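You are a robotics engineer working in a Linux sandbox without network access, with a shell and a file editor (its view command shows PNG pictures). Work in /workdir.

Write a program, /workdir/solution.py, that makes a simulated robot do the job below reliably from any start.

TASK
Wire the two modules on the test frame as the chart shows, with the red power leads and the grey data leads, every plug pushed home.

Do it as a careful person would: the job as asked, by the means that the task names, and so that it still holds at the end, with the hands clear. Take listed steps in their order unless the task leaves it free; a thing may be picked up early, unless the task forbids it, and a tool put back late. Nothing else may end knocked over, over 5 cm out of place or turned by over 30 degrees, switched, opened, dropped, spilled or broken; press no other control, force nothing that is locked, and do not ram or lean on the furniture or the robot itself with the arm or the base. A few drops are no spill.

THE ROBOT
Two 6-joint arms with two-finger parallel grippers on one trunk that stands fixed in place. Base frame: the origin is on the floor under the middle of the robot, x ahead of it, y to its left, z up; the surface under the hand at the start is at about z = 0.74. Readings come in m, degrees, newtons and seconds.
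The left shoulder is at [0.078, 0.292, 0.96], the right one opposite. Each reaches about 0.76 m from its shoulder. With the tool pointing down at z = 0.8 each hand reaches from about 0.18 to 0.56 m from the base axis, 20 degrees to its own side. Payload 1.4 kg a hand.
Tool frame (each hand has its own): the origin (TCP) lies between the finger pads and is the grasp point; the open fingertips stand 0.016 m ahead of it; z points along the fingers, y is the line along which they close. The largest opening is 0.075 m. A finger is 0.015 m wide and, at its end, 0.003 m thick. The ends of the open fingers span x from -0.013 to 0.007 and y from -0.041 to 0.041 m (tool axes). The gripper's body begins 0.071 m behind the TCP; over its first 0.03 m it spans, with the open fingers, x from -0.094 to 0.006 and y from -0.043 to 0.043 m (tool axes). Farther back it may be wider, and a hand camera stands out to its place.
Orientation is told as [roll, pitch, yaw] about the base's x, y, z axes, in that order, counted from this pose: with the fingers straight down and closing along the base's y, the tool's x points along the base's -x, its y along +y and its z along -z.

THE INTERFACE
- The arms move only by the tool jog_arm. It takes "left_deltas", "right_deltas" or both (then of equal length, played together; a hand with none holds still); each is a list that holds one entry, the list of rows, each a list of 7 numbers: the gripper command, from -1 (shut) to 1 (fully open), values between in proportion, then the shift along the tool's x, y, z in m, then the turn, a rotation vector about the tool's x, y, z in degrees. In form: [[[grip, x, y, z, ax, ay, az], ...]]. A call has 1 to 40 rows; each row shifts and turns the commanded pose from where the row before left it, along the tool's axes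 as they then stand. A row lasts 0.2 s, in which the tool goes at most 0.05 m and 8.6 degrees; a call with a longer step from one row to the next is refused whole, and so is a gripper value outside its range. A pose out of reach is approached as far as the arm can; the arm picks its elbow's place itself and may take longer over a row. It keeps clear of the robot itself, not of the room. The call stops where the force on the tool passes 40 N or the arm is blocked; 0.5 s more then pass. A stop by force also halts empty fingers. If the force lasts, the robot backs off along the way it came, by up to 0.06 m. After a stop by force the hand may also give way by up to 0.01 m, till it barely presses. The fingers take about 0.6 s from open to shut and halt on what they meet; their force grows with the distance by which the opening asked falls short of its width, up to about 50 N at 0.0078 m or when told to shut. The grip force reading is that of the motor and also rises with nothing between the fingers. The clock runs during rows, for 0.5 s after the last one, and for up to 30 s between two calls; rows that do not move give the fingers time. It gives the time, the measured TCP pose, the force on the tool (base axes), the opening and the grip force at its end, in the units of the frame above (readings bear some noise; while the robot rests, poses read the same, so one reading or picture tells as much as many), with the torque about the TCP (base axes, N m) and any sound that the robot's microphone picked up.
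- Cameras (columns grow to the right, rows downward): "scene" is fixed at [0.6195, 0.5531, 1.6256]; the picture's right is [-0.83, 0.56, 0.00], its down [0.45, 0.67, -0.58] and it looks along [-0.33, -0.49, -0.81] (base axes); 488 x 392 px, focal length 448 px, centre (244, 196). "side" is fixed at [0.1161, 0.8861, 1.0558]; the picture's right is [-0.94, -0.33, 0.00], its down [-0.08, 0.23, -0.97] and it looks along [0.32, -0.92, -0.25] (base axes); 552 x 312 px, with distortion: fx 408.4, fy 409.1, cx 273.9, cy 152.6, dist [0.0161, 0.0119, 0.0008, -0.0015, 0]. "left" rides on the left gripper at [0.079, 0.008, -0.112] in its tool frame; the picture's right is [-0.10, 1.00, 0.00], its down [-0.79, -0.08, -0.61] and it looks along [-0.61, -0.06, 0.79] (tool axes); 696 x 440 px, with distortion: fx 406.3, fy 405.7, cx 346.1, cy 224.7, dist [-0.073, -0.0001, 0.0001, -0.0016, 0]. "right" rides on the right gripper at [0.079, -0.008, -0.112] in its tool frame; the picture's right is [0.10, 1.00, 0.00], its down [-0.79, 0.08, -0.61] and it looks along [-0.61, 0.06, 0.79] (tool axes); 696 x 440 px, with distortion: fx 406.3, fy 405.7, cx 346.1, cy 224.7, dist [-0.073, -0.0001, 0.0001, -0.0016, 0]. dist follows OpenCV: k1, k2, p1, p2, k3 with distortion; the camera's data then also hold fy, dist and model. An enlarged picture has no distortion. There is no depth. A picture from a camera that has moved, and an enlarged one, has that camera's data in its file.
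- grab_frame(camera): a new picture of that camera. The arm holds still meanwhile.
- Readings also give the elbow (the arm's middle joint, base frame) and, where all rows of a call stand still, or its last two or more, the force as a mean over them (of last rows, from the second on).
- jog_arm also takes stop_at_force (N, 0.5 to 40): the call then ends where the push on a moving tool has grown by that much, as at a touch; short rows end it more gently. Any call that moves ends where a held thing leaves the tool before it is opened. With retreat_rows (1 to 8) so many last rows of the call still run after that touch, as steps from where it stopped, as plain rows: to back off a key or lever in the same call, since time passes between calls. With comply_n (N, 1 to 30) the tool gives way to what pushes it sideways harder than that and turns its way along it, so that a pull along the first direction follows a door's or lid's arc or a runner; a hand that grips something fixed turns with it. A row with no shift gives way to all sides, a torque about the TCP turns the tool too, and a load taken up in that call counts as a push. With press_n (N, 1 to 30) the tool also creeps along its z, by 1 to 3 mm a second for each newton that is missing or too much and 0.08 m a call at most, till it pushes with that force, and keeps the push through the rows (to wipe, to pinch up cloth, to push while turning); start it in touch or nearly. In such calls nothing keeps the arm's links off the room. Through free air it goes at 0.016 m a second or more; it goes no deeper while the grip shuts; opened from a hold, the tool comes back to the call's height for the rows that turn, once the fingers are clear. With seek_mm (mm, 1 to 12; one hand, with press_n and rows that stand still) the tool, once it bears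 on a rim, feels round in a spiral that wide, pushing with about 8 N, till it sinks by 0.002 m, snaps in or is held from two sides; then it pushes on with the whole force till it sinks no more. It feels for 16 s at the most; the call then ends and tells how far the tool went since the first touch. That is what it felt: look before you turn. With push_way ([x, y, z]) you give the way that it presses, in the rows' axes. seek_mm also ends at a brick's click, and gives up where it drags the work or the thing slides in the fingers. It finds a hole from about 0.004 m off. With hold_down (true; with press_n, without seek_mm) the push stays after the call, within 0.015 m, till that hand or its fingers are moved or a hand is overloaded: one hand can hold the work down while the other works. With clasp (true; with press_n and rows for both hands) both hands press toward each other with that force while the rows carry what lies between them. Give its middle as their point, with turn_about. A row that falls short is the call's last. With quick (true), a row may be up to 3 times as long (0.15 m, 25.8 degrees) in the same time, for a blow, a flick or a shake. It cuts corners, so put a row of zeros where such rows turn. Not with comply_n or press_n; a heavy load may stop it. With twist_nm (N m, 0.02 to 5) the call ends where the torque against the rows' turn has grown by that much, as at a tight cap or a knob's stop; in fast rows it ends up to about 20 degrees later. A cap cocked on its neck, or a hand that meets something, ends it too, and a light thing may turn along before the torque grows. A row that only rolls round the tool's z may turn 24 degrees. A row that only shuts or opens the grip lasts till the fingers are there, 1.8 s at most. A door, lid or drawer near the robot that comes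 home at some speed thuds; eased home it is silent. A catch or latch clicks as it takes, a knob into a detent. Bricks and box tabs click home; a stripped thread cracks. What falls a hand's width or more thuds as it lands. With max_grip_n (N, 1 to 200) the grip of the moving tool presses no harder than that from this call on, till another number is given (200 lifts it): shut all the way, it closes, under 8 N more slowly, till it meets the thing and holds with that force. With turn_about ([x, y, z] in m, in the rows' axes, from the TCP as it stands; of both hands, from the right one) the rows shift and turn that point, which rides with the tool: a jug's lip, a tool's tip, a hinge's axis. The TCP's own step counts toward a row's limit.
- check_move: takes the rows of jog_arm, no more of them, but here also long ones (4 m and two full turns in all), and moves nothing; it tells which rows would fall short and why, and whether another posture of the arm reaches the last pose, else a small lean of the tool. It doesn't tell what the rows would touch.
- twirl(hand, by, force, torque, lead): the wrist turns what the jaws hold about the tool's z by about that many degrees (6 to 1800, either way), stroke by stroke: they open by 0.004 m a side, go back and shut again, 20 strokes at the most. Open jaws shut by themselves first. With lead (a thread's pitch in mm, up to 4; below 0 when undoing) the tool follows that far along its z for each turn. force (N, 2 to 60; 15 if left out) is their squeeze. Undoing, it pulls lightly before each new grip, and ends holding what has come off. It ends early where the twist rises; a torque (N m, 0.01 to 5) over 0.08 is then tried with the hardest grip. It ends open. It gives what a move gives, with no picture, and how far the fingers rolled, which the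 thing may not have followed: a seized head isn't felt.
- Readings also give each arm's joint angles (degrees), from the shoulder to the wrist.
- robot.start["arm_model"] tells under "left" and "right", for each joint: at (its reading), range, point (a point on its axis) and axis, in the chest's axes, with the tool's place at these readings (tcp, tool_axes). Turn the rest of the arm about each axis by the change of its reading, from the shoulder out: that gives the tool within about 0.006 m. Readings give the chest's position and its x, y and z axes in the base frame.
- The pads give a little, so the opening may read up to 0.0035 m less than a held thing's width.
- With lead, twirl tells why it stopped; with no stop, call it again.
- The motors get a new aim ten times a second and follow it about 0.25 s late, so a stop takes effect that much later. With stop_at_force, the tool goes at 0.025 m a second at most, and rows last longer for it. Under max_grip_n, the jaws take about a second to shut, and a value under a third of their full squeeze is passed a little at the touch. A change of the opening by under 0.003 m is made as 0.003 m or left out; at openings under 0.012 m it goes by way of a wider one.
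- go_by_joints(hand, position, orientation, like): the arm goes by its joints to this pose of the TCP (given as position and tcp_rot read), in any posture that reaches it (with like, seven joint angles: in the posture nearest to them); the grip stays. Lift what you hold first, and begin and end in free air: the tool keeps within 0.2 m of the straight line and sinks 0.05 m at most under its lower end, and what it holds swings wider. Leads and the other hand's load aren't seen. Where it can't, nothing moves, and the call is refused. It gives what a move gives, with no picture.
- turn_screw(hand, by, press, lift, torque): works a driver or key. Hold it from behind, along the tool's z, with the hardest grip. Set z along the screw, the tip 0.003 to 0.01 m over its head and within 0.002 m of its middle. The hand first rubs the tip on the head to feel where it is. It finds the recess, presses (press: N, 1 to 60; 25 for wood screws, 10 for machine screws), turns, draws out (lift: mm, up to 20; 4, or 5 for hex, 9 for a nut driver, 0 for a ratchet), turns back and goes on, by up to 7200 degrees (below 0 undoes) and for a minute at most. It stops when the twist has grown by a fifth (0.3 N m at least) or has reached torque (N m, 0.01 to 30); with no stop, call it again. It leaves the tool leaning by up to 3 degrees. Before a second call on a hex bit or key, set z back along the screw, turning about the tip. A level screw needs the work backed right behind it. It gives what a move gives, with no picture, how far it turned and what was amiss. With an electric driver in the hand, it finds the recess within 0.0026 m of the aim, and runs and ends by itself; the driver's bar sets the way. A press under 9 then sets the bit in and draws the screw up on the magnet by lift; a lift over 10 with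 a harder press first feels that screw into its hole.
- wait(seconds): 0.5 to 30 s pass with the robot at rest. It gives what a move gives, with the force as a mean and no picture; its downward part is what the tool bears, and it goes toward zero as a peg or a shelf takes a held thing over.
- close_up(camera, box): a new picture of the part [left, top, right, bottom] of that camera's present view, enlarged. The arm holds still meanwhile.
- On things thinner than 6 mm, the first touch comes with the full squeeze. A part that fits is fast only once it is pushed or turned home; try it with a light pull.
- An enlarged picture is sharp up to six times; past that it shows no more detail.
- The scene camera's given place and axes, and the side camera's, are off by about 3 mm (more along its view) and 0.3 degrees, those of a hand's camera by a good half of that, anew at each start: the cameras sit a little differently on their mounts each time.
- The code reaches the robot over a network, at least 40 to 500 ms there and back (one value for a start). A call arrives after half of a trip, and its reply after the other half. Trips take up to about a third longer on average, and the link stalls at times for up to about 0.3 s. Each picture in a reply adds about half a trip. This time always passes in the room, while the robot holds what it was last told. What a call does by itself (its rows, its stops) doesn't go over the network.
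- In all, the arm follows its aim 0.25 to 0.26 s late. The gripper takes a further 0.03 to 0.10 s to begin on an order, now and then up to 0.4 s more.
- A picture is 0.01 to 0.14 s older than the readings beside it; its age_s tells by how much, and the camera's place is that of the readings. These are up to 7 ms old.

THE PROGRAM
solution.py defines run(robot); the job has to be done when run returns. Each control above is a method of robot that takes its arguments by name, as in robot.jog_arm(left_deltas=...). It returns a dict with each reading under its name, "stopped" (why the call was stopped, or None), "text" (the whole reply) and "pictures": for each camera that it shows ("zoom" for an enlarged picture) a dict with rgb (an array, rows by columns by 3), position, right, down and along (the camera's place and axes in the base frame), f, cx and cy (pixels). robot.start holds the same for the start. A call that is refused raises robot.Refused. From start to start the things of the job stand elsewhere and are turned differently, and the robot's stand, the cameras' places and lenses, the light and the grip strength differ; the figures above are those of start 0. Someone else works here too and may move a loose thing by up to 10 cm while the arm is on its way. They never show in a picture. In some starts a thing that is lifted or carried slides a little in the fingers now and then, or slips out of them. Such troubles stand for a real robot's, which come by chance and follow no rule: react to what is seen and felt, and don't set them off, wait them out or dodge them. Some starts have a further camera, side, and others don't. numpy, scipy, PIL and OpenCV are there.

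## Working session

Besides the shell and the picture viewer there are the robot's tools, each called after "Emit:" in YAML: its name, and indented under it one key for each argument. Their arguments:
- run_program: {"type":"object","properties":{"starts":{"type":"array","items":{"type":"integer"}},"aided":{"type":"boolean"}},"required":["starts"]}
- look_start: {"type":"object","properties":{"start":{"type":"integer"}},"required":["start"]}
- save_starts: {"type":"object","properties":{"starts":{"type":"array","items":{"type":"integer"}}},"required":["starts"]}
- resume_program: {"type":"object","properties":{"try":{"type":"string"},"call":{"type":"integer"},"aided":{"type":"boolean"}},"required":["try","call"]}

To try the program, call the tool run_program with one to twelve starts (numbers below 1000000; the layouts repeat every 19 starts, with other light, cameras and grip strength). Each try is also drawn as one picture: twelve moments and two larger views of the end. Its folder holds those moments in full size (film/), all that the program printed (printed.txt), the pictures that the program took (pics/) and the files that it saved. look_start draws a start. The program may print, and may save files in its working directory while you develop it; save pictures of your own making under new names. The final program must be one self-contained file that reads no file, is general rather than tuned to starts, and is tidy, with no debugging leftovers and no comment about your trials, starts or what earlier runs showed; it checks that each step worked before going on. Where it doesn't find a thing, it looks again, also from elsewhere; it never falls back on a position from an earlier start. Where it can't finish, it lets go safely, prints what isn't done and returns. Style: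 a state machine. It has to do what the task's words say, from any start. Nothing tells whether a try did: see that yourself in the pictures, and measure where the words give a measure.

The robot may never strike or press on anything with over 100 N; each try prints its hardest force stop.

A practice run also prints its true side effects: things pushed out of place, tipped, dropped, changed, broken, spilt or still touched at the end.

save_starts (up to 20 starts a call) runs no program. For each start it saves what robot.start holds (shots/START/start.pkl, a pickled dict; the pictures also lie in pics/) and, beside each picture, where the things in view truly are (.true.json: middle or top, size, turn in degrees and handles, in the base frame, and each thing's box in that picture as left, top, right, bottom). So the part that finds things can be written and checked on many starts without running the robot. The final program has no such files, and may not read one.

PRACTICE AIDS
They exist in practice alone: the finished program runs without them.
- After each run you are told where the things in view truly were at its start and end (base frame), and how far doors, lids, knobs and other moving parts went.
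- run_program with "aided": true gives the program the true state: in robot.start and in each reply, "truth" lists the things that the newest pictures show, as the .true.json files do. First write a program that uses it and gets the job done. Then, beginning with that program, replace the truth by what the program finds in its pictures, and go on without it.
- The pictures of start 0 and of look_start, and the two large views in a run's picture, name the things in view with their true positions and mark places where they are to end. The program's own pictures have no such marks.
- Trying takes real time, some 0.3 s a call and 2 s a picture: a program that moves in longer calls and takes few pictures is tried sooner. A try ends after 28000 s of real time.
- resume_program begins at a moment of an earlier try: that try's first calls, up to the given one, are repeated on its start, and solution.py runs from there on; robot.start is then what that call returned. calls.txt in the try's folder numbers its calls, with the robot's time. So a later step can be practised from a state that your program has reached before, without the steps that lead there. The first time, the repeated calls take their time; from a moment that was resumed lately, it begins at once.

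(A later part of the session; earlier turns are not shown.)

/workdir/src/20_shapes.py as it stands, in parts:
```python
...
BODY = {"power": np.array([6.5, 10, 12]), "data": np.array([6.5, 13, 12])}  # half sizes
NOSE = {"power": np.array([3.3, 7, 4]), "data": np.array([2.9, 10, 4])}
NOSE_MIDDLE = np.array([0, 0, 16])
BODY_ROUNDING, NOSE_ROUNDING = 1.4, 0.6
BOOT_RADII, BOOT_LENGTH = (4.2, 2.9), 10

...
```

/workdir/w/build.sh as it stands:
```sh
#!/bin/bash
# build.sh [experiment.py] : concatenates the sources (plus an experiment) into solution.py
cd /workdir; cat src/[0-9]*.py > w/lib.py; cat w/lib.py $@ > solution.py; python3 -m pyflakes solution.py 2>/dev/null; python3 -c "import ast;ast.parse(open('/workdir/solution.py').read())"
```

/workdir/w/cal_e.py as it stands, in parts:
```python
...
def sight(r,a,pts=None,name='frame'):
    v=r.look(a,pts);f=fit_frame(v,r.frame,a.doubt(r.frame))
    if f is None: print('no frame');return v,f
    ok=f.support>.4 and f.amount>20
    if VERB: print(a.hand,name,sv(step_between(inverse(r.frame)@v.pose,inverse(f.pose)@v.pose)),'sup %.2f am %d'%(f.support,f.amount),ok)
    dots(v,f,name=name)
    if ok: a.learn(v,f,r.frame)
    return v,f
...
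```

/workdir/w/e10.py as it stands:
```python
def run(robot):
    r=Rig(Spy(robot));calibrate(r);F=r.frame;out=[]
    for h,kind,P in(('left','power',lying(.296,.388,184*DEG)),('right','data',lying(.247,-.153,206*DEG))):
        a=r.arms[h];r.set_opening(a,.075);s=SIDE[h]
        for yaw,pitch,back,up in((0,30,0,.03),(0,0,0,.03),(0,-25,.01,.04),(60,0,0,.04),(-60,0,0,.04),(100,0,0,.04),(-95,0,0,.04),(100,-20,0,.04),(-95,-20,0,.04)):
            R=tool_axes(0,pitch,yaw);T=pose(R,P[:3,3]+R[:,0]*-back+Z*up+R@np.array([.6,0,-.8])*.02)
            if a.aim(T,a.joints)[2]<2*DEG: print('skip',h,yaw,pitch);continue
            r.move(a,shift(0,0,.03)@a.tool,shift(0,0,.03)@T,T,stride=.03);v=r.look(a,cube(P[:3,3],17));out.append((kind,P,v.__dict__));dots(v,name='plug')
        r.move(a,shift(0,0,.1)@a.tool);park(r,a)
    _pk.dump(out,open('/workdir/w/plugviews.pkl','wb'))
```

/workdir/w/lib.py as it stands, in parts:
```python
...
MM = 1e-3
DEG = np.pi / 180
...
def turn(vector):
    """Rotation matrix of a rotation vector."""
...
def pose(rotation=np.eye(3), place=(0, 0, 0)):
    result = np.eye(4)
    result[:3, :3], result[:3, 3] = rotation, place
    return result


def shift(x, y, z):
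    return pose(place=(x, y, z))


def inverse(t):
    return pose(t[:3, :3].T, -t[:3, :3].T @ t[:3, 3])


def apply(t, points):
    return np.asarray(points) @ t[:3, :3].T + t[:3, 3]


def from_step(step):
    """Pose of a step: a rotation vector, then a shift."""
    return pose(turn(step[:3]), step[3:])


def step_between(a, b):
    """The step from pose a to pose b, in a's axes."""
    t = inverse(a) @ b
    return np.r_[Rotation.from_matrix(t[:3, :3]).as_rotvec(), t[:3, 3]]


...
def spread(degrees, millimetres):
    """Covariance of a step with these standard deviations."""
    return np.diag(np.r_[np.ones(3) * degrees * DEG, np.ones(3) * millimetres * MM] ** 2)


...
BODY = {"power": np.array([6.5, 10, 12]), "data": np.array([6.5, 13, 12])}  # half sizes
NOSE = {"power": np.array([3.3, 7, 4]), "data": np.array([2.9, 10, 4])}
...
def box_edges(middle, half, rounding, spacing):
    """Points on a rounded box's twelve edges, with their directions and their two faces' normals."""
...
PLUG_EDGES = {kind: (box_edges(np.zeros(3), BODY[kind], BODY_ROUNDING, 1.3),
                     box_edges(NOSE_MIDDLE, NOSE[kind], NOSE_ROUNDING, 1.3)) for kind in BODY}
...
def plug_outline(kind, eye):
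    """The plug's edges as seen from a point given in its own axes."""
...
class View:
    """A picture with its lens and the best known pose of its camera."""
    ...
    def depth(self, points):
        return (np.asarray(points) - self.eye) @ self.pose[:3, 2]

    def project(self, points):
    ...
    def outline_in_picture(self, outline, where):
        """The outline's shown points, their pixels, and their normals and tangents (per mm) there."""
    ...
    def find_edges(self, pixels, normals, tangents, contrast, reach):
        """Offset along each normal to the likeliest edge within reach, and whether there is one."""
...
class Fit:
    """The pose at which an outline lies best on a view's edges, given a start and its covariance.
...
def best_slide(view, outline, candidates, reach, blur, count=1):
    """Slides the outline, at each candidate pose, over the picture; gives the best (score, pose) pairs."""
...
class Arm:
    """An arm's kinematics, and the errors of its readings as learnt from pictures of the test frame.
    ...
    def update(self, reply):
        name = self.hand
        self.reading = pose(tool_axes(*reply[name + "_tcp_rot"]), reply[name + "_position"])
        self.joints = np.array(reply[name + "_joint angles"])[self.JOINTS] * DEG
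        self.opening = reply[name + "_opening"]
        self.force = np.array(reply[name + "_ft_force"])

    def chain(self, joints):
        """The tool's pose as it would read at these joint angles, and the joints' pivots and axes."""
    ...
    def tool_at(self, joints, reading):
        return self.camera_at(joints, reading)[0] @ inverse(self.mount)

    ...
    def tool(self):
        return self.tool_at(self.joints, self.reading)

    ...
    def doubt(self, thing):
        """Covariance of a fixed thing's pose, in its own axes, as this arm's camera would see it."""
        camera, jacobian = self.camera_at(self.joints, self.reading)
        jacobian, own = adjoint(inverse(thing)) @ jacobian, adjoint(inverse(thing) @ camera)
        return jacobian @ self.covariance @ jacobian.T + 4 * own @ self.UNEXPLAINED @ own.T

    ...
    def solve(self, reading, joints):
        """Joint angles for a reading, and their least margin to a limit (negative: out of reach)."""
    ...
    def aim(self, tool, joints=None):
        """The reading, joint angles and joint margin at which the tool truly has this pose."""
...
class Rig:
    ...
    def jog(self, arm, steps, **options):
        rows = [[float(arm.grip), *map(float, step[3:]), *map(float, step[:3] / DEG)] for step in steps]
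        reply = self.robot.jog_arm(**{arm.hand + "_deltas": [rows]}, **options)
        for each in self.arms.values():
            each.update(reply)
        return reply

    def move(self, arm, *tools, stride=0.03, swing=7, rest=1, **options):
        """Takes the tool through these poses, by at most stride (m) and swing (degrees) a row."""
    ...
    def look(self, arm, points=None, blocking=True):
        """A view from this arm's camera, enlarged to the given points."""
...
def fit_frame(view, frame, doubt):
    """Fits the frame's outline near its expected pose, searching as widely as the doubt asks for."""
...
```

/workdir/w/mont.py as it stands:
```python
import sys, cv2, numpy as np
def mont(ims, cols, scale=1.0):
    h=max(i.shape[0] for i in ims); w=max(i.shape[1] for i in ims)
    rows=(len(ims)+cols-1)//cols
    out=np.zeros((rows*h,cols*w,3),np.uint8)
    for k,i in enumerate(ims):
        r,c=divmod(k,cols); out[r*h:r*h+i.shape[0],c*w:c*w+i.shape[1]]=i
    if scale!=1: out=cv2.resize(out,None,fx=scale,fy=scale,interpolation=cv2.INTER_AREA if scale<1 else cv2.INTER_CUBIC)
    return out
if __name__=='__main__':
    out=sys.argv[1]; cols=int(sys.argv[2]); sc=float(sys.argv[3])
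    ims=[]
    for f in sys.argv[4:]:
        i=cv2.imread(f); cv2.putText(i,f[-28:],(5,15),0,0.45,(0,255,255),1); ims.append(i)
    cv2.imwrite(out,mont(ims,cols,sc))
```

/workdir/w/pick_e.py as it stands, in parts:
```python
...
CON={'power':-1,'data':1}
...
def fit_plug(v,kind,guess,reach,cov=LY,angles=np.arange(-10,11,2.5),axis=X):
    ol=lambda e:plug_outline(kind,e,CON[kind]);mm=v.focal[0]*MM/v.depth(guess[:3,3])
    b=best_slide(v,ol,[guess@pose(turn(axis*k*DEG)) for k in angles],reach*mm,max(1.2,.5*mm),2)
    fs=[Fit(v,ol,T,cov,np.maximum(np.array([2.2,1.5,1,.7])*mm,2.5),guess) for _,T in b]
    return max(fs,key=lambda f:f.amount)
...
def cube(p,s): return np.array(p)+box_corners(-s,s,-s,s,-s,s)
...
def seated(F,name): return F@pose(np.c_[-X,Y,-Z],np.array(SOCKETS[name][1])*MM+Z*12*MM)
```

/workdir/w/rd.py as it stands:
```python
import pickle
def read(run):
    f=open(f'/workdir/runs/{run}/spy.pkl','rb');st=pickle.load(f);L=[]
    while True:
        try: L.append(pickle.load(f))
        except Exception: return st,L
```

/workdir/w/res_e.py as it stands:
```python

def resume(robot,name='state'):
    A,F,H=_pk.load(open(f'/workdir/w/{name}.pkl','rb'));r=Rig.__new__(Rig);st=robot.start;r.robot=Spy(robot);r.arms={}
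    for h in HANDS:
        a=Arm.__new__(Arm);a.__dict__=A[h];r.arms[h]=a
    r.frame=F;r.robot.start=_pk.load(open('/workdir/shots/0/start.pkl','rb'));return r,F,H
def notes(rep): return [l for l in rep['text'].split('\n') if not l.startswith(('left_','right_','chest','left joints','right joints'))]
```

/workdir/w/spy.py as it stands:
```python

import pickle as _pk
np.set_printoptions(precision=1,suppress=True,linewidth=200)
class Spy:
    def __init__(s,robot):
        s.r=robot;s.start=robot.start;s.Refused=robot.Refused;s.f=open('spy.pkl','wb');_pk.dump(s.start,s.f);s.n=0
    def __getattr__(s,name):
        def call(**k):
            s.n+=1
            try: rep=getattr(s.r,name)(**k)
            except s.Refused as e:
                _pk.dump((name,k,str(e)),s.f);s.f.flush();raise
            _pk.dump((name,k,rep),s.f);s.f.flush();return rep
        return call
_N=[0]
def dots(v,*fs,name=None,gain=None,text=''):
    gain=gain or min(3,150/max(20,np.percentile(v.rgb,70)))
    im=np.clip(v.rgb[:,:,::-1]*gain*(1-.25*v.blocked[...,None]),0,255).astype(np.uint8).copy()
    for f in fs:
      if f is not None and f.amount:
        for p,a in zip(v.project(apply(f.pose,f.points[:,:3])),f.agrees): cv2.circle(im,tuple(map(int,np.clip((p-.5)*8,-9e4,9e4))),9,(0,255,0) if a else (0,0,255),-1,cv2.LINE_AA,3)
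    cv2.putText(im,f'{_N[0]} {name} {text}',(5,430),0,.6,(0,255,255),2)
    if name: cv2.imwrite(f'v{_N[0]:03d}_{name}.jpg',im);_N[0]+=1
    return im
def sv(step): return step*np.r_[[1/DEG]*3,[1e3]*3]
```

```bash
cd /workdir; cat runs/015_start0/printed.txt | cut -c1-330; cat runs/016_start0/printed.txt | cut -c1-260; cat runs/013_start0/printed.txt | cut -c1-200
```

```text
over [  0.2   0.7   0.8   2.   -0.4 -21.3] [-0.2 -0.3  0.7] [-0.03, 0.0, -0.05] 0.019 []
left frame [ 0.1 -0.1 -0.1 -0.1 -0.2 -0.2] sup 0.96 am 107 True
over [  0.1   0.1  -0.1   1.    0.3 -10.7] [-2.3  1.6  0.5] [-0.02, 0.03, -0.04] 0.019 []
touch [ 0.2  0.1 -0.   0.8 -0.1 -8.6] [0.3 0.1 0.4] [0.0, 0.01, 0.01] 0.019 ["stopped in row 4 (left hand): the force on the tool changed by as much as was asked; the commanded pose now lies on the row's line, as far along as the tool got"]
seek [-0.4 -0.8 -0.4  0.5  1.3 -0.9] [-1.7  0.5  2.3] [0.02, -0.01, 0.0] 0.019 ['the left tool went since the first touch: [-0.0005, -0.0005, -0.0067]', 'heard: snap', 'stopped in row 5 (left hand): it sank and bears again, or is held from two sides; the commanded pose is now the measured one']
open [-0.4 -0.9 -0.4  0.5  1.2 -0.7] [-1.2  0.6  2.9] [0.02, 0.01, -0.02] 0.032 []
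[0, 0, 0, 2.5, 0]touch [-0.1 -0.1 -0.2  2.5 -0.3 -9.2] [ 2.5 -1.6  0.4] []
  seek 16s [ 1.6 -2.5  0.6  1.5  2.2 -1. ] [-5.   1.3  3. ] ['the left tool went since the first touch: [-0.001, 0.0012, -0.0063]', 'heard: snap', 'stopped in row 5 (left hand): it sank and bears again, or is held from']
  out0 [  1.7  -2.2   0.5   1.1   1.8 -13.7] [ 0.8  0.5 -0.9] ['heard: pop']
[0, 0, 0, -2.5, 0]touch [ -0.2   0.3   0.1  -2.6   0.2 -10.7] [-1.6  0.7 -2.2] []
  seek 18s [-2.3 -0.2 -0.4 -3.2 -3.3 -8. ] [-0.8  1.1 11.3] ['the left tool went since the first touch: [0.0015, -0.0019, 0.0002]']
[0, 0, 0, 0, 2.5]touch [ 0.2 -0.4  0.2  0.1  3.2 -9.1] [ 2.6 -1.4  1.6] []
  seek 12s [-1.3 -0.3  0.1  1.4 -0.7 -1. ] [-1.8  0.9  2.6] ['the left tool went since the first touch: [-0.0011, -0.0028, -0.0077]', 'heard: snap', 'stopped in row 5 (left hand): it sank and bears again, or is held from']
  out0 [ -1.   -0.1   0.2   1.7  -1.7 -13.1] [ 0.4  0.4 -2.4] ['heard: pop']
[0, 0, 0, -2, -2]touch [ 0.1 -0.2  0.  -2.5 -1.6 -9.1] [ 2.1 -1.4  1.3] []
  seek 17s [-1.6 -1.5 -0.2 -1.6 -5.9 -8.5] [1.  1.2 5.7] ['the left tool went since the first touch: [0.0008, -0.0013, -0.0002]']
[0, 7, 0, 0, 0]touch [ -0.    7.3  -0.2  -1.9   0.3 -11.3] [ 0.1 -0.3 -0.4] []
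  seek 18s [-0.5 10.   0.1 -3.2  1.  -3.8] [-7.   2.8 11.2] ['the left tool went since the first touch: [0.0011, 0.0004, -0.0025]']
[0, -7, 0, 0, 0]touch [ -0.3  -7.3   0.1   2.9   0.3 -10.1] [-3.8  3.1  0.9] []
  seek 18s [  1.3 -11.7   0.3   2.7   2.7  -0.1] [-6.2  0.3 14.3] ['the left tool went since the first touch: [0.0011, 0.0008, -0.0053]']
  out1 [  0.1  -7.4   1.1  16.8   8.1 -17.3] [-0.2  0.2 -2.6] []
[0, 0, 6, 0, 0]touch [ 0.1  0.1  6.4 -0.3  0.7 -8.6] [-1.8 -0.6  0.8] []
  seek 17s [-1.8 -1.2  6.   0.3 -3.  -6.9] [2.4 2.2 8.7] ['the left tool went since the first touch: [0.001, -0.0013, -0.001]']
[6, 0, 0, 0, 0]touch [ 6.2 -0.3 -0.1 -2.2  1.8 -7.9] [-1.3 -0.3 -0.2] []
  seek 17s [ 2.4 -0.8 -1.   0.1 -2.4 -6.2] [-1.1  4.  11.3] ['the left tool went since the first touch: [-0.0004, -0.0013, -0.0006]']
light [43.6 75.6 52.4] [0.0, -14.2, 3.1] [ 1.1 -1.2 -1. ] 0.0198 4.8 []
push [33.1 74.4 53.5] [-0.3, -16.8, 2.9] [1.3 1.6 0.5] 0.0198 5.0 []
wait [33.  74.3 53.8] [-0.3, -16.8, 3.0] [ 1.8  0.5 -0.1] 0.0198 4.1 []
wait [32.9 74.3 53.8] [-0.3, -16.7, 3.0] [ 1.1  1.2 -0.3] 0.0198 4.2 []
zero [32.8 74.2 53.8] [-0.3, -16.7, 3.0] [1.  1.3 0. ] 0.0198 4.5 []
push [23.3 73.9 53.8] [0.2, -14.6, 3.2] [2.8 0.7 1.5] 0.0198 4.5 []
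hard [23.2 74.  53.8] [0.2, -14.4, 3.2] [1.1 1.9 1.1] 0.019 46.9 []
calls 17
```

```bash
cd /workdir; cat runs/014_start0/printed.txt | cut -c1-200 | tail -22; cd w; cat > t8.py <<'E'
from lib import *
exec(open('spy.py').read())
from rd import read
np.set_printoptions(precision=2)
st,L=read('014_start0');a=Arm('left',st);cmd=a.reading.copy();qc=a.joints
for n,k,r in L:
    if n!='jog_arm' or 'left_deltas' not in k: continue
    for row in k['left_deltas'][0]: cmd=cmd@from_step(np.r_[np.array(row[4:])*DEG,row[1:4]])
    a.update(r)
    if r['stopped']: cmd=a.reading.copy()
    q,_=a.solve(a.reading,a.joints);qc,_=a.solve(cmd,q);T,p,ax=a.chain(q)
    tau=np.cross(ax,T[:3,3]-p)@a.force+ax@np.array(r['left_ft_torque'])
    print((qc-q)/DEG,-tau,bool(r['stopped']))
E
python3 t8.py
```

```text
fingers [-0.   0.1  0.   3.2 -0.5  0.2] 0.975609756097561
[ 0.4  0.2 -0.5 -3.3  0.8 -3.   0.   0.5 -0.3  5.7  0.8  0. ] [ 0.1 -0.6  0.1 -7.8 -2.1 -2.9] [-0.  -0.2  0.  -2.7  0.2 -0.5]
0 step4 [-0.4  0.3 -0.4] [-0.1  0.2  0.  -0.2  0.1  0. ] [-0.5 -1.2 10.8] 
0 step8 [-0.8  0.5 -0.9] [ 0.   0.4 -0.2  0.   0.3  0.1] [-0.4 -1.3 20.4] 
0 step12 [-3.5 -0.5 -2.4] [ 0.1  0.8 -0.2  0.4  0.6  0.3] [ 1.5 -1.3 28.5] 
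0 step16 [-4.9 -1.4 -4.8] [ 0.1  1.4 -0.3  0.5  0.7  0.3] [ 1.1 -1.5 33.6] 
0 step20 [-3.5 -1.1 -0.3] [ 0.3  0.8 -0.7  1.3  0.8  0.5] [ 1.2 -1.1 16.7] stopped in row 2 (left hand): the force on the tool passed its limit at 46 N (the readings are from after the stop); the comm
0 zero [-3.4 -1.2 -0.3] [ 0.3  0.8 -0.7  1.3  0.8  0.5] [ 2.4 -0.6 15.6] 
0 back [-4.5 -1.8 13.8] [ 0.2 -1.5 -1.1  4.3  0.8  0.5] [ 0.1  0.8 -1. ] 
0 zero [-4.5 -1.7 13.8] [ 0.2 -1.5 -1.1  4.3  0.8  0.5] [-0.3 -0.8 -0.9] 
0 all20 [-5.9 -2.2 -0.1] [ 0.2  0.7 -0.4  1.6  0.8  0.5] [-1.2 -1.  14.9] 
0 back [-4.3 -1.9 13.4] [ 0.3 -1.4 -1.1  4.2  0.8  0.5] [ 0.4  0.6 -0.7] 
-35 step4 [ 0.3 -0.5 -1.3] [ 0.   0.4  0.  -0.3 -0.1  0. ] [-12.2  -2.3  29.2] 
-35 step8 [ 0.2 -0.6 -1. ] [-0.1  0.3  0.1 -0.4 -0.2  0.2] [-9.5 -2.2 22.2] stopped in row 3 (left hand): the force on the tool passed its limit at 53 N (the readings are from after the stop); the com
-35 step12 [ 0.2 -0.6 -0.9] [-0.5  0.4  0.1 -0.5 -0.8  0.3] [-9.  -3.3 21.3] stopped in row 3 (left hand): the force on the tool passed its limit at 43 N (the readings are from after the stop); the co
-35 step16 [-1.5 -1.8 -3.9] [-0.6  1.1  0.2 -0.7 -1.1  0.3] [-15.1  -1.1  34.8] 
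-35 step20 [ 0.  -0.4 -1.3] [-1.1  0.5  1.  -2.3 -1.8  0. ] [-12.1  -1.9  24.2] stopped in row 2 (left hand): the force on the tool passed its limit at 58 N (the readings are from after the stop); the
-35 zero [ 0.3 -0.6 -1. ] [-1.1  0.6  0.2 -0.7 -1.8  0.3] [-11.5  -2.6  22.7] 
-35 back [-1.4 -0.9 15.4] [-0.9 -4.  -0.7  5.4 -1.3  0.2] [-0.2 -0.8  0.2] 
-35 zero [-1.4 -0.8 15.4] [-0.9 -4.  -0.7  5.4 -1.3  0.2] [-0.1  0.  -0.1] 
-35 all20 [-1.4 -1.8 -0.7] [-1.   0.4 -0.1  0.6 -1.6  0.2] [-10.   -1.8  24.1] 
-35 back [-0.9 -1.4 16. ] [-0.7 -4.2 -0.7  5.4 -1.2  0.3] [-0.2  1.  -2.4] 
[-0.04 -0.29  0.35  0.07 -0.18 -0.34] [ 0.03  0.23  0.09 -0.17 -0.01 -0.06] False
[-0.41 -0.12 -0.13  0.24  0.25 -0.25] [-0.31 -0.55 -1.05 -0.59  0.11  0.06] False
[ 0.06  0.05 -0.05  0.16 -0.1   0.02] [ 0.1   0.6  -0.04 -0.55  0.04 -0.04] False
[ 0.09 -0.46  0.42 -0.33  0.49  0.02] [-0.12 -0.09  0.2   0.16  0.12 -0.04] False
[-0.05  0.53 -0.75  0.32  0.23  0.1 ] [ 0.2   0.32 -0.43 -0.43 -0.18  0.13] False
[-0.11  0.18  0.04  0.07 -0.06 -0.21] [-0.02 -0.14  0.12  0.26 -0.01  0.03] False
[ 0.13 -0.09  0.08 -0.17  0.38  0.06] [ 0.11  0.24  0.01 -0.15  0.02  0.04] False
[-0.51 -0.14  0.1   0.03 -0.09 -0.79] [-0.05 -0.2  -0.72 -0.34  0.01 -0.01] False
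[-0.05  0.13  0.11 -0.37  0.05 -0.29] [-0.01  0.11  0.84  0.68 -0.02  0.02] False
[ 0.06 -0.01  0.34 -0.65  0.2   0.16] [-0.16  0.57  0.32 -0.09  0.02  0.01] False
[0. 0. 0. 0. 0. 0.] [-0.    0.05 -0.13 -0.15  0.02  0.  ] True
[ 0.07  0.55  0.16 -0.79 -0.04 -0.03] [-0.25  2.9   1.08 -0.58 -0.   -0.03] False
[ 0.03  0.97  0.44 -1.73 -0.25 -0.08] [-0.33  5.57  2.33 -0.97 -0.06 -0.01] False
[-0.06  1.22  0.51 -2.78 -0.56 -0.21] [-0.56  8.09  3.98 -0.98 -0.11 -0.06] False
[-0.17  1.3   0.69 -3.64 -0.71 -0.33] [-0.55  9.41  4.35 -1.34 -0.15 -0.07] False
[0. 0. 0. 0. 0. 0.] [-0.43  4.69  2.31 -0.65  0.01 -0.07] True
[0. 0. 0. 0. 0. 0.] [-0.5   4.69  2.75 -0.26  0.02 -0.05] False
[ 0.01 -0.82 -0.49  1.09  0.    0.1 ] [ 0.21 -0.14  0.1   0.2  -0.09  0.01] False
[ 0.02 -0.83 -0.47  1.08 -0.    0.11] [-0.17 -0.35 -0.36 -0.09  0.1  -0.01] False
[-0.03  0.1  -0.29 -0.22 -0.08  0.05] [-0.09  3.84  1.28 -0.97 -0.13 -0.04] False
[-0.02 -0.91 -0.46  1.15  0.    0.07] [ 0.08 -0.03  0.21  0.22 -0.03  0.04] False
[-0.05 -0.71 -0.64  1.17 -0.02 -0.22] [-0.4  -0.35  0.05  0.3   0.2  -0.03] False
[ 0.12 -1.26 -0.29  1.32 -0.22  0.07] [-0.03  0.3  -0.   -0.07  0.04 -0.04] False
[0. 0. 0. 0. 0. 0.] [-0.12  0.48  0.18  0.04  0.14 -0.04] True
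[-0.04  0.71  0.13 -0.9   0.12 -0.1 ] [ 1.05  5.57  0.28 -0.37  0.16  0.11] False
[0. 0. 0. 0. 0. 0.] [ 0.78  4.06 -0.07 -0.46  0.16 -0.02] True
[0. 0. 0. 0. 0. 0.] [ 0.49  3.74 -0.38 -0.6   0.3  -0.11] True
[ 0.27  0.35  0.09 -1.05  0.41  0.08] [ 1.73  6.64  0.4  -0.38  0.08  0.12] False
[0. 0. 0. 0. 0. 0.] [ 1.2   4.26 -0.49 -0.57  0.01  0.05] True
[ 0.01 -0.15  0.88 -1.55  0.06 -0.34] [ 0.99  3.95 -0.68 -0.69  0.15 -0.02] False
[-0.24 -1.15  1.13 -1.47 -0.44 -0.23] [-0.16 -0.07 -0.25 -0.13  0.11 -0.05] False
[-0.28 -1.13  1.09 -1.39 -0.54 -0.28] [-0.02  0.02  0.01  0.04 -0.01  0.06] False
[-0.1   0.06  1.1  -2.7  -0.15 -0.24] [ 0.91  4.55  0.23 -0.36  0.16  0.04] False
[-0.41 -0.96  1.04 -1.4  -0.5  -0.34] [ 0.26 -0.46 -0.18  0.02 -0.26  0.09] False
[-0.37 -0.89  0.81 -1.11 -0.47 -0.53] [ 0.17 -0.48 -0.3  -0.06 -0.13  0.05] False
```

```bash
cd /workdir/runs/015_start0; python3 ../../w/mont.py ../../w/a.png 2 1 v003_hand.jpg v004_side.jpg v005_hand.jpg v006_side.jpg
```

```text
(no output)
```

View /workdir/w/a.png

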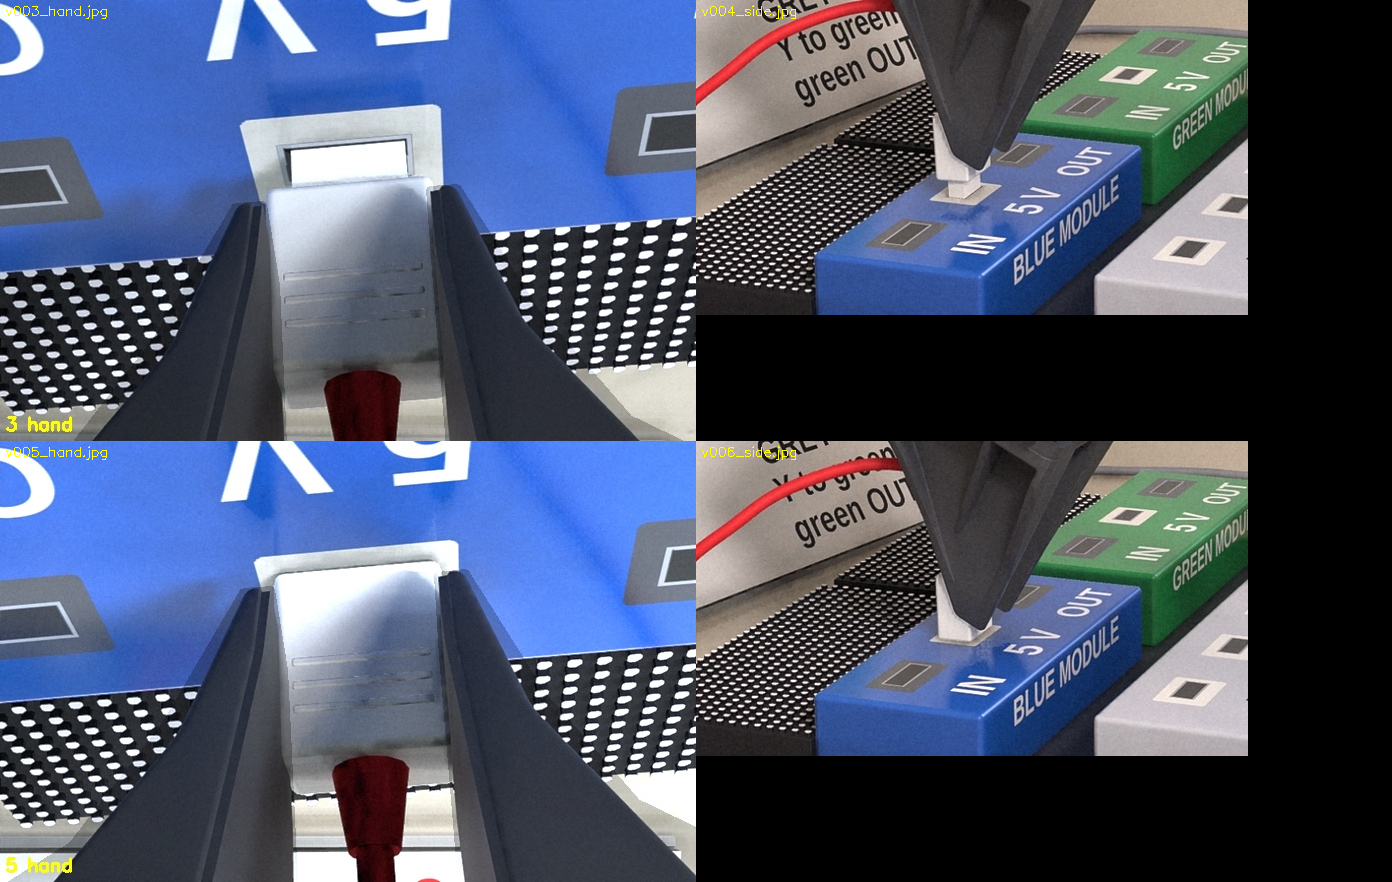

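```bash
cd /workdir/w; cat > t9.py <<'E'
import lib
from lib import *
exec(open('spy.py').read())
from mont import mont
np.set_printoptions(precision=2)
D=_pk.load(open('plugviews.pkl','rb'));V=[]
for i,(kind,P,d) in enumerate(D):
    if i==9: continue
    v=View.__new__(View);v.__dict__=d;V.append([kind,P,v])
def setp(kind,p):
    hz,rd,nx,ny,nl,nr,r0,r1,hx,hy=p
    lib.BODY[kind]=np.array([hx,hy,hz]);lib.NOSE[kind]=np.array([nx,ny,nl/2]);lib.NOSE_MIDDLE=np.array([0,0,hz+nl/2]);lib.BODY_ROUNDING=rd;lib.NOSE_ROUNDING=nr;lib.BOOT_RADII=(r0,r1)
def edges(kind,p,base):
    # same point count as base
    setp(kind,p);out=[]
    for (mid,half,rd),(m0,h0,r0) in zip(((np.zeros(3),lib.BODY[kind],p[1]),(lib.NOSE_MIDDLE,lib.NOSE[kind],p[5])),base):
        e=box_edges(m0,h0,r0,1.3).copy();e[:,0]=(e[:,0]-m0)/(h0-r0)*(half-rd)+mid;out.append(e)
    lib.PLUG_EDGES[kind]=tuple(out)
for kind in('power','data'):
    p=np.array([12,1.4,*NOSE[kind][:2],8,.6,4.2,2.9,6.5,BODY[kind][1]],float);ol=lambda e:lib.plug_outline(kind,e)
    base=[(np.zeros(3),np.array([6.5,p[9],12]),1.4),(np.array([0,0,16.]),np.array([p[2],p[3],4]),.6)]
    W=[w for w in V if w[0]==kind];edges(kind,p,base)
    for w in W:
        v=w[2];mm=v.focal[0]*MM/v.depth(w[1][:3,3]);b=best_slide(v,ol,[w[1]@pose(turn(X*k*DEG)) for k in(-4,0,4)],8*mm,.5*mm,1)
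        w.append(Fit(v,ol,b[0][1],spread(2,3),np.array([2,1.5,1,.7])*mm));w.append(mm)
    for it in range(5):
        A=np.diag([4,2,1,1,1,2,1,1,4,4.])*1.;b=np.zeros(10)
        for w in W:
            _,P,v,f,mm=w;edges(kind,p,base);f=w[3]=Fit(v,ol,f.pose,spread(2,3),np.array([.9,.7])*mm)
            eye=apply(inverse(f.pose),v.eye);pts,px,nn,tt=v.outline_in_picture(ol(eye),f.pose);off,found=v.find_edges(px,nn,tt,pts[:,9],.8*mm);J=[]
            for k in range(10):
                q=p.copy();q[k]+=.01;edges(kind,q,base);o=ol(eye);idx=np.linalg.norm(o[None,:,:3]-pts[:,None,:3],axis=2).argmin(1);d=((v.project(apply(f.pose,o[idx,:3]))-px)*nn).sum(1)/.01;d[abs(d)>3*mm]=0;J.append(d)
            for k in range(6):
                s=np.zeros(6);s[k]=1e-5;J.append(((v.project(apply(f.pose@from_step(s),pts[:,:3]))-px)*nn).sum(1)/1e-5)
            J=np.array(J).T;wt=found*pts[:,10]/(1+(off/(.3*mm))**2)**2/(.15*mm)**2;H=J.T@(J*wt[:,None]);g=J.T@(wt*off);Hp=np.linalg.inv(H[10:,10:]+np.linalg.inv(spread(2,1.5)))
            A+=H[:10,:10]-H[:10,10:]@Hp@H[10:,:10];b+=g[:10]-H[:10,10:]@Hp@g[10:]
        A[0,0]+=1e5;A[8,8]+=1e5;A[9,9]+=1e5
        p=p+np.linalg.solve(A,b);print(kind,p,np.round([w[3].support for w in W],2))
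    print(np.sqrt(np.diag(np.linalg.inv(A))))
    edges(kind,p,base)
    ims=[]
    for w in W[:6]:
        c=w[2].project(w[3].pose[:3,3]).astype(int);im=np.pad(dots(w[2],w[3]),((200,200),(200,200),(0,0)));ims.append(im[c[1]+30:c[1]+370,c[0]+20:c[0]+380])
    cv2.imwrite(kind+'.png',mont(ims,6,.8))
cv2.imwrite('a.png',np.vstack([cv2.imread('power.png'),cv2.imread('data.png')]))
E
python3 t9.py
```

```text
power [12.    1.28  3.24  6.99  7.91  0.33  4.43  2.96  6.5  10.  ] [0.93 1.   0.99 0.96 0.99 0.98 0.97]
power [12.    1.25  3.25  7.    7.9   0.32  4.46  2.99  6.5  10.  ] [1.   0.97 0.97 0.96 0.99 0.98 0.98]
power [12.    1.24  3.26  7.    7.9   0.33  4.46  3.    6.5  10.  ] [1.   0.97 0.97 0.96 0.99 0.99 0.98]
power [12.    1.24  3.27  7.    7.9   0.35  4.46  3.    6.5  10.  ] [1.   0.97 0.97 0.96 0.99 0.98 0.97]
power [12.    1.24  3.27  7.    7.9   0.36  4.46  3.    6.5  10.  ] [1.   0.97 0.97 0.97 0.99 0.98 0.97]
[0.   0.07 0.08 0.03 0.04 0.19 0.04 0.04 0.   0.  ]
data [12.    1.34  3.15 10.12  7.99  0.72  4.45  3.01  6.5  13.  ] [0.94 0.92 0.84 0.91 0.97 0.98]
data [12.    1.31  3.29 10.16  7.99  0.81  4.51  3.04  6.5  13.  ] [1.   0.89 0.9  0.98 1.   1.  ]
data [12.    1.32  3.39 10.17  7.99  0.93  4.51  3.04  6.5  13.  ] [1.   0.91 0.89 0.98 1.   1.  ]
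data [12.    1.33  3.45 10.17  7.99  1.03  4.51  3.05  6.5  13.  ] [1.   0.92 0.88 0.98 1.   1.  ]
data [12.    1.33  3.52 10.17  7.99  1.13  4.52  3.05  6.5  13.  ] [1.   0.96 0.86 0.98 1.   1.  ]
[0.   0.08 0.08 0.04 0.04 0.18 0.05 0.04 0.   0.  ]
```

View /workdir/w/a.png

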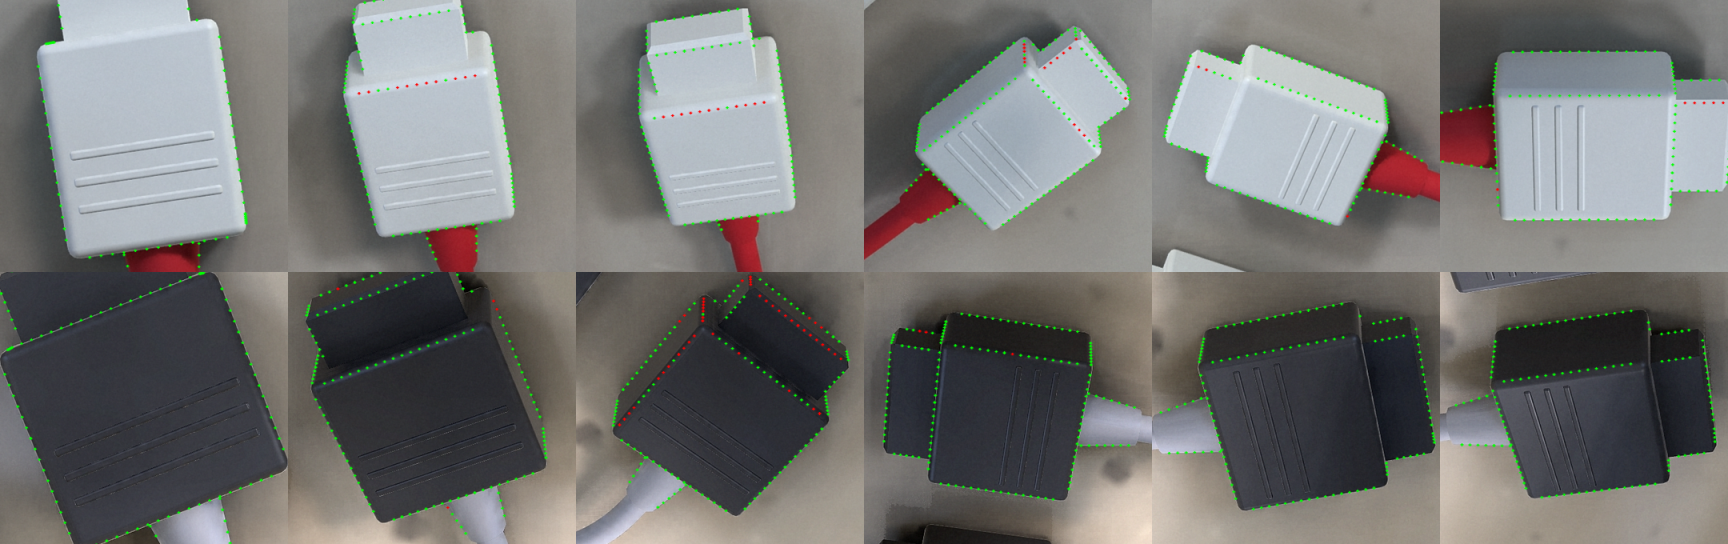

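```bash
cd /workdir; python3 - <<'E'
import re
p='src/20_shapes.py';s=open(p).read()
s=s.replace('np.array([3.3, 7, 4]), "data": np.array([2.9, 10, 4])','np.array([3.25, 7, 4]), "data": np.array([3.0, 10, 4])').replace('= 1.4, 0.6','= 1.25, 0.35').replace('(4.2, 2.9), 10','(4.5, 3.0), 10')
open(p,'w').write(s)
p='w/pick_e.py';s=open(p).read();s=s.replace('plug_outline(kind,e,CON[kind])','plug_outline(kind,e)');open(p,'w').write(s)
E
cat > w/e11.py <<'E'

def run(robot):
    np.set_printoptions(precision=2)
    r,F,H=resume(robot,'state2');a=r.arms['left'];H=pose(turn(Y*27*DEG),(-.0065,0,.0133));S=seated(F,'blue 5 V')
    def err(T): return sv(step_between(T@H,a.tool@H))
    r.move(a,shift(0,0,.05)@S@inverse(H),shift(0,0,.02)@S@inverse(H),stride=.02)
    sight(r,a)
    rng=np.random.default_rng(0)
    for k in range(3):
        T=shift(*rng.normal(0,.002,2),.014)@S@inverse(H);print('plain')
        for i in range(7): r.move(a,T,stride=.005,rest=0);print('  ',err(T))
    for k in range(3):
        T=shift(*rng.normal(0,.002,2),.014)@S@inverse(H);print('diag')
        R,q,_=a.aim(T,a.joints);q2=a.aim(shift(0,0,.005)@T,q)[1];sg=np.sign(q2-q);d=sg*np.maximum(abs(q2-q),.5*DEG)
        for part in(2,1,.5,.2,0,0):
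            qq=q+d*part;W=a.tool_at(qq,a.chain(qq)[0]);r.move(a,W,stride=.005,rest=0);print('  ',part,err(W),(a.solve(a.reading,a.joints)[0]-qq)/DEG)
E
w/build.sh w/spy.py w/cal_e.py w/pick_e.py w/res_e.py w/e11.py
```

```text
(no output)
```

Emit:
resume_program:
  try: "013_start0"
  call: 57

```text
start 0: the program ran to its end; ended at 132 s after 41 calls; force stops 0; side effects: tw red0 b is still touched; tw red0 is still touched; picture: runs/018_start0/film.png
truly, at the start (base frame, m): red power lead middle [0.411, 0.375, 0.743]; power plug middle [0.296, 0.388, 0.746], turned -86.0 degrees; power plug middle [0.299, 0.346, 0.746], turned -86.0 degrees; red power lead middle [0.39, 0.228, 0.743]; power plug middle [0.293, 0.249, 0.746], turned -116.0 degrees; power plug middle [0.274, 0.212, 0.746], turned -116.0 degrees; grey data lead middle [0.495, -0.204, 0.743]; data plug middle [0.387, -0.182, 0.746], turned -99.0 degrees; data plug middle [0.381, -0.223, 0.746], turned -99.0 degrees; grey data lead middle [0.336, -0.208, 0.744]; data plug middle [0.247, -0.153, 0.746], turned -64.0 degrees; data plug middle [0.266, -0.19, 0.746], turned -64.0 degrees; wiring chart middle [0.71, -0.032, 0.873], turned -102.0 degrees
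truly, at the end (base frame, m): red power lead middle [0.512, 0.192, 0.786]; power plug middle [0.391, 0.279, 0.75], turned -122.0 degrees; power plug middle [0.472, 0.123, 0.801], turned -90.0 degrees; red power lead middle [0.39, 0.228, 0.743]; power plug middle [0.293, 0.249, 0.746], turned -116.0 degrees; power plug middle [0.274, 0.212, 0.746], turned -116.0 degrees; grey data lead middle [0.495, -0.204, 0.743]; data plug middle [0.387, -0.182, 0.746], turned -99.0 degrees; data plug middle [0.381, -0.223, 0.746], turned -99.0 degrees; grey data lead middle [0.336, -0.208, 0.744]; data plug middle [0.247, -0.153, 0.746], turned -64.0 degrees; data plug middle [0.266, -0.19, 0.746], turned -64.0 degrees; wiring chart middle [0.71, -0.032, 0.873], turned -102.0 degrees
plain
   [0.1  0.21 0.02 0.96 0.66 0.76]
   [ 0.18  0.01  0.06 -0.43 -0.44 -0.09]
   [-0.16 -0.17 -0.32 -0.8   0.03 -0.18]
   [-0.18 -0.07 -0.02 -0.59  0.32 -0.03]
   [-0.27  0.03  0.04  0.71  1.03  0.91]
   [0.19 0.2  0.07 0.75 0.03 0.77]
   [-0.09 -0.08  0.12  0.88 -0.36 -0.24]
plain
   [ 0.07 -0.38  0.11 -0.89 -1.43 -1.58]
   [ 0.12  0.21 -0.37 -0.54  0.01 -0.99]
   [ 0.01  0.31 -0.02 -0.41 -0.05  0.61]
   [-0.18  0.02  0.08  1.29  0.32  1.91]
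   [-0.01 -0.18 -0.03 -0.3   0.03 -0.59]
   [-0.02 -0.18 -0.04  0.4   0.5  -0.77]
   [ 0.28  0.2   0.01  0.41  0.03 -0.22]
plain
   [-0.18  0.12  0.08 -0.83 -0.38  0.66]
   [-0.09  0.12  0.03  0.75  0.73  1.03]
   [ 0.08 -0.19  0.01 -0.27  0.25 -0.68]
   [ 0.09 -0.09  0.12  0.75 -0.26 -0.16]
   [-0.01  0.02  0.07 -0.97 -0.2  -0.72]
   [-0.    0.02  0.07 -0.26  0.48 -0.22]
   [-0.09  0.02  0.03 -0.08  0.49  0.09]
diag
   2 [-0.12 -0.03 -0.27  0.23 -0.34  0.81] [ 0.14  0.11  0.01 -0.04  0.28  0.33]
   1 [ 0.18  0.08 -0.49 -0.81 -0.23 -1.21] [-0.05  0.06 -0.44  0.47 -0.    0.48]
   0.5 [ 0.09  0.05  0.36  0.7  -1.24 -0.27] [ 0.11 -0.08  0.06 -0.02 -0.2  -0.19]
   0.2 [ 0.11 -0.02  0.05  0.15  0.65 -0.33] [-0.11 -0.16  0.21 -0.13 -0.16 -0.11]
   0 [0.25 0.1  0.01 0.15 0.12 0.34] [-0.12 -0.02  0.09 -0.1  -0.3  -0.  ]
   0 [-0.29 -0.17 -0.07 -0.08 -0.15 -0.07] [ 0.16  0.01 -0.01 -0.03  0.4   0.07]
diag
   2 [-0.25 -0.28  0.09  0.41 -0.22  1.48] [ 0.19  0.    0.46 -0.63  0.35 -0.05]
   1 [ 0.03 -0.09 -0.05 -0.34 -0.06 -1.68] [-0.01 -0.18 -0.11  0.2   0.03  0.04]
   0.5 [ 0.15  0.05  0.23  0.04 -0.19 -0.04] [-0.07 -0.03  0.04 -0.07 -0.27 -0.2 ]
   0.2 [-0.19  0.11 -0.14  0.77  0.05  1.18] [0.11 0.13 0.03 0.05 0.21 0.18]
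   0 [-0.05  0.03 -0.17 -1.39  0.21  0.04] [-0.07  0.26 -0.45  0.25  0.08  0.07]
   0 [-0.14  0.23 -0.11  0.36  0.49  0.85] [-0.02  0.18 -0.17  0.27  0.06  0.07]
diag
   2 [-0.01 -0.15  0.49  0.79  0.38  0.43] [-0.02 -0.25  0.59 -0.56 -0.13 -0.49]
   1 [ 0.32 -0.12 -0.13  0.32 -1.09 -2.53] [ 0.06 -0.4   0.06  0.15 -0.13  0.29]
   0.5 [ 0.37  0.04 -0.14 -0.66  0.1   1.31] [-0.18  0.17  0.07 -0.34 -0.33  0.1 ]
   0.2 [-0.07  0.11 -0.07 -0.59 -0.35 -0.52] [ 0.02  0.16 -0.46  0.44  0.06  0.08]
   0 [-0.11  0.24 -0.2   0.65  0.86  0.05] [-0.05  0.01 -0.1   0.37  0.07  0.14]
   0 [-0.15 -0.07  0.19  0.64 -0.1   1.03] [ 0.1   0.01  0.28 -0.31  0.11 -0.15]
```

```bash
cd /workdir; cat > w/e11.py <<'E'

def run(robot):
    np.set_printoptions(precision=2)
    r,F,H=resume(robot,'state2');a=r.arms['left'];H=pose(turn(Y*27*DEG),(-.0065,0,.0133));S=seated(F,'blue 5 V')
    r.move(a,shift(0,0,.05)@S@inverse(H),shift(0,0,.02)@S@inverse(H),stride=.02)
    sight(r,a);cmd=np.zeros(3);P0=None
    for d in[(0,0,0),(0,0,0)]+[(1,0,0)]*4+[(-1,0,0)]*4+[(0,1,0)]*4+[(0,-1,0)]*4+[(0,0,-1)]*5:
        d=np.array(d,float);cmd+=d;r.jog(a,[np.r_[0,0,0,a.reading[:3,:3].T@d*MM]]);p1=(a.tool@H)[:3,3]
        v=r.look(a,cube(S[:3,3],30));p2=(a.tool@H)[:3,3];f=fit_frame(v,F,a.doubt(F));p3=(F@inverse(f.pose)@a.tool@H)[:3,3]
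        if P0 is None: P0=p2
        print(cmd,(p1-P0)*1e3,(p2-P0)*1e3,(p3-P0)*1e3,a.force)
E
w/build.sh w/spy.py w/cal_e.py w/pick_e.py w/res_e.py w/e11.py
```

```text
(no output)
```

Emit:
resume_program:
  try: "013_start0"
  call: 57

```text
start 0: the program ran to its end; ended at 127 s after 48 calls; force stops 0; side effects: tw red0 b is still touched; tw red0 is still touched; picture: runs/019_start0/film.png
truly, at the start (base frame, m): red power lead middle [0.411, 0.375, 0.743]; power plug middle [0.296, 0.388, 0.746], turned -86.0 degrees; power plug middle [0.299, 0.346, 0.746], turned -86.0 degrees; red power lead middle [0.39, 0.228, 0.743]; power plug middle [0.293, 0.249, 0.746], turned -116.0 degrees; power plug middle [0.274, 0.212, 0.746], turned -116.0 degrees; grey data lead middle [0.495, -0.204, 0.743]; data plug middle [0.387, -0.182, 0.746], turned -99.0 degrees; data plug middle [0.381, -0.223, 0.746], turned -99.0 degrees; grey data lead middle [0.336, -0.208, 0.744]; data plug middle [0.247, -0.153, 0.746], turned -64.0 degrees; data plug middle [0.266, -0.19, 0.746], turned -64.0 degrees; wiring chart middle [0.71, -0.032, 0.873], turned -102.0 degrees
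truly, at the end (base frame, m): red power lead middle [0.513, 0.191, 0.788]; power plug middle [0.392, 0.277, 0.75], turned -119.0 degrees; power plug middle [0.47, 0.122, 0.803], turned -91.0 degrees; red power lead middle [0.39, 0.228, 0.743]; power plug middle [0.293, 0.249, 0.746], turned -116.0 degrees; power plug middle [0.274, 0.212, 0.746], turned -116.0 degrees; grey data lead middle [0.495, -0.204, 0.743]; data plug middle [0.387, -0.182, 0.746], turned -99.0 degrees; data plug middle [0.381, -0.223, 0.746], turned -99.0 degrees; grey data lead middle [0.336, -0.208, 0.744]; data plug middle [0.247, -0.153, 0.746], turned -64.0 degrees; data plug middle [0.266, -0.19, 0.746], turned -64.0 degrees; wiring chart middle [0.71, -0.032, 0.873], turned -102.0 degrees
[0. 0. 0.] [ 0.28 -0.08 -0.26] [0. 0. 0.] [-0.28 -0.18 -0.18] [0.  0.4 1.4]
[0. 0. 0.] [ 0.28 -0.08 -0.26] [-0.01  0.01 -0.02] [-0.35 -0.16 -0.27] [-0.3  0.2  1.9]
[1. 0. 0.] [ 0.21  0.31 -1.19] [-0.12  0.4  -0.98] [-0.63 -0.03 -1.16] [-1.3  0.2  0.9]
[2. 0. 0.] [ 1.76  0.48 -1.02] [ 1.37  0.79 -0.59] [ 0.63 -0.6  -0.84] [-2.8  1.1  0.3]
[3. 0. 0.] [ 3.27 -0.03 -1.61] [ 2.97  0.12 -1.11] [ 2.   -1.19 -1.27] [-4.5  2.   0.1]
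[4. 0. 0.] [ 3.36 -0.04 -1.5 ] [ 2.97  0.01 -1.11] [ 2.05 -1.19 -1.28] [-2.   0.7  0.4]
[3. 0. 0.] [ 3.36 -0.04 -1.5 ] [ 2.97  0.01 -1.1 ] [ 2.09 -1.17 -1.27] [-1.6  1.2 -0.1]
[2. 0. 0.] [ 1.53 -0.09 -2.47] [ 1.22 -0.18 -2.2 ] [ 0.62 -0.51 -2.62] [-1.   1.2 -0.3]
[1. 0. 0.] [ 1.01 -0.28 -2.5 ] [ 0.36 -0.37 -2.22] [ 0.02 -0.23 -2.69] [ 2.  -0.5 -0.7]
[0. 0. 0.] [-0.28 -0.64 -2.5 ] [-0.79 -0.18 -2.02] [-0.92  0.16 -2.63] [ 2.7 -0.9 -1.2]
[0. 1. 0.] [-1.35  0.36 -2.34] [-1.49  0.53 -2.1 ] [-1.86  0.59 -2.61] [ 2.7 -1.3 -1.2]
[0. 2. 0.] [-0.74  1.39 -2.44] [-1.18  1.53 -2.13] [-1.88  0.65 -2.61] [ 2.   0.  -1.2]
[0. 3. 0.] [-1.64  2.4  -2.09] [-2.19  2.53 -1.78] [-3.08  1.3  -2.39] [ 2.7 -2.1 -2. ]
[0. 4. 0.] [-2.13  4.15 -2.08] [-2.79  4.18 -1.83] [-3.53  2.84 -2.43] [ 2.8 -1.8 -0.9]
[0. 3. 0.] [-1.63  3.83 -1.76] [-2.2   3.83 -1.55] [-2.94  2.59 -1.95] [-0.9  0.1 -0.1]
[0. 2. 0.] [-1.13  2.53 -1.01] [-1.28  2.66 -0.82] [-1.86  2.06 -1.04] [-2.4 -0.1 -0.4]
[0. 1. 0.] [-1.02  1.78 -0.9 ] [-1.34  1.96 -0.77] [-1.66  1.93 -0.9 ] [-1.7  2.   0.5]
[0. 0. 0.] [-0.55  0.32 -0.57] [-0.73  0.57 -0.63] [-0.95  0.98 -0.52] [-3.   2.3 -0.1]
[ 0.  0. -1.] [-0.95  0.52 -2.13] [-1.32  0.81 -1.87] [-1.48  0.8  -2.01] [-1.1  0.3  0.9]
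[ 0.  0. -2.] [-1.43  0.32 -2.97] [-1.86  0.14 -2.73] [-1.8   0.8  -2.82] [-1.2  0.5  0.8]
[ 0.  0. -3.] [-0.63  0.63 -4.25] [-0.99  0.72 -3.83] [-1.37  0.59 -3.88] [-1.2  0.6  2.3]
[ 0.  0. -4.] [-0.81 -0.07 -4.55] [-1.17  0.11 -4.22] [-1.31  0.5  -4.36] [0.1 0.4 1.1]
[ 0.  0. -5.] [-0.63  0.27 -6.09] [-0.87  0.44 -5.74] [-0.98  0.33 -5.74] [0.2 0.3 1.3]
```

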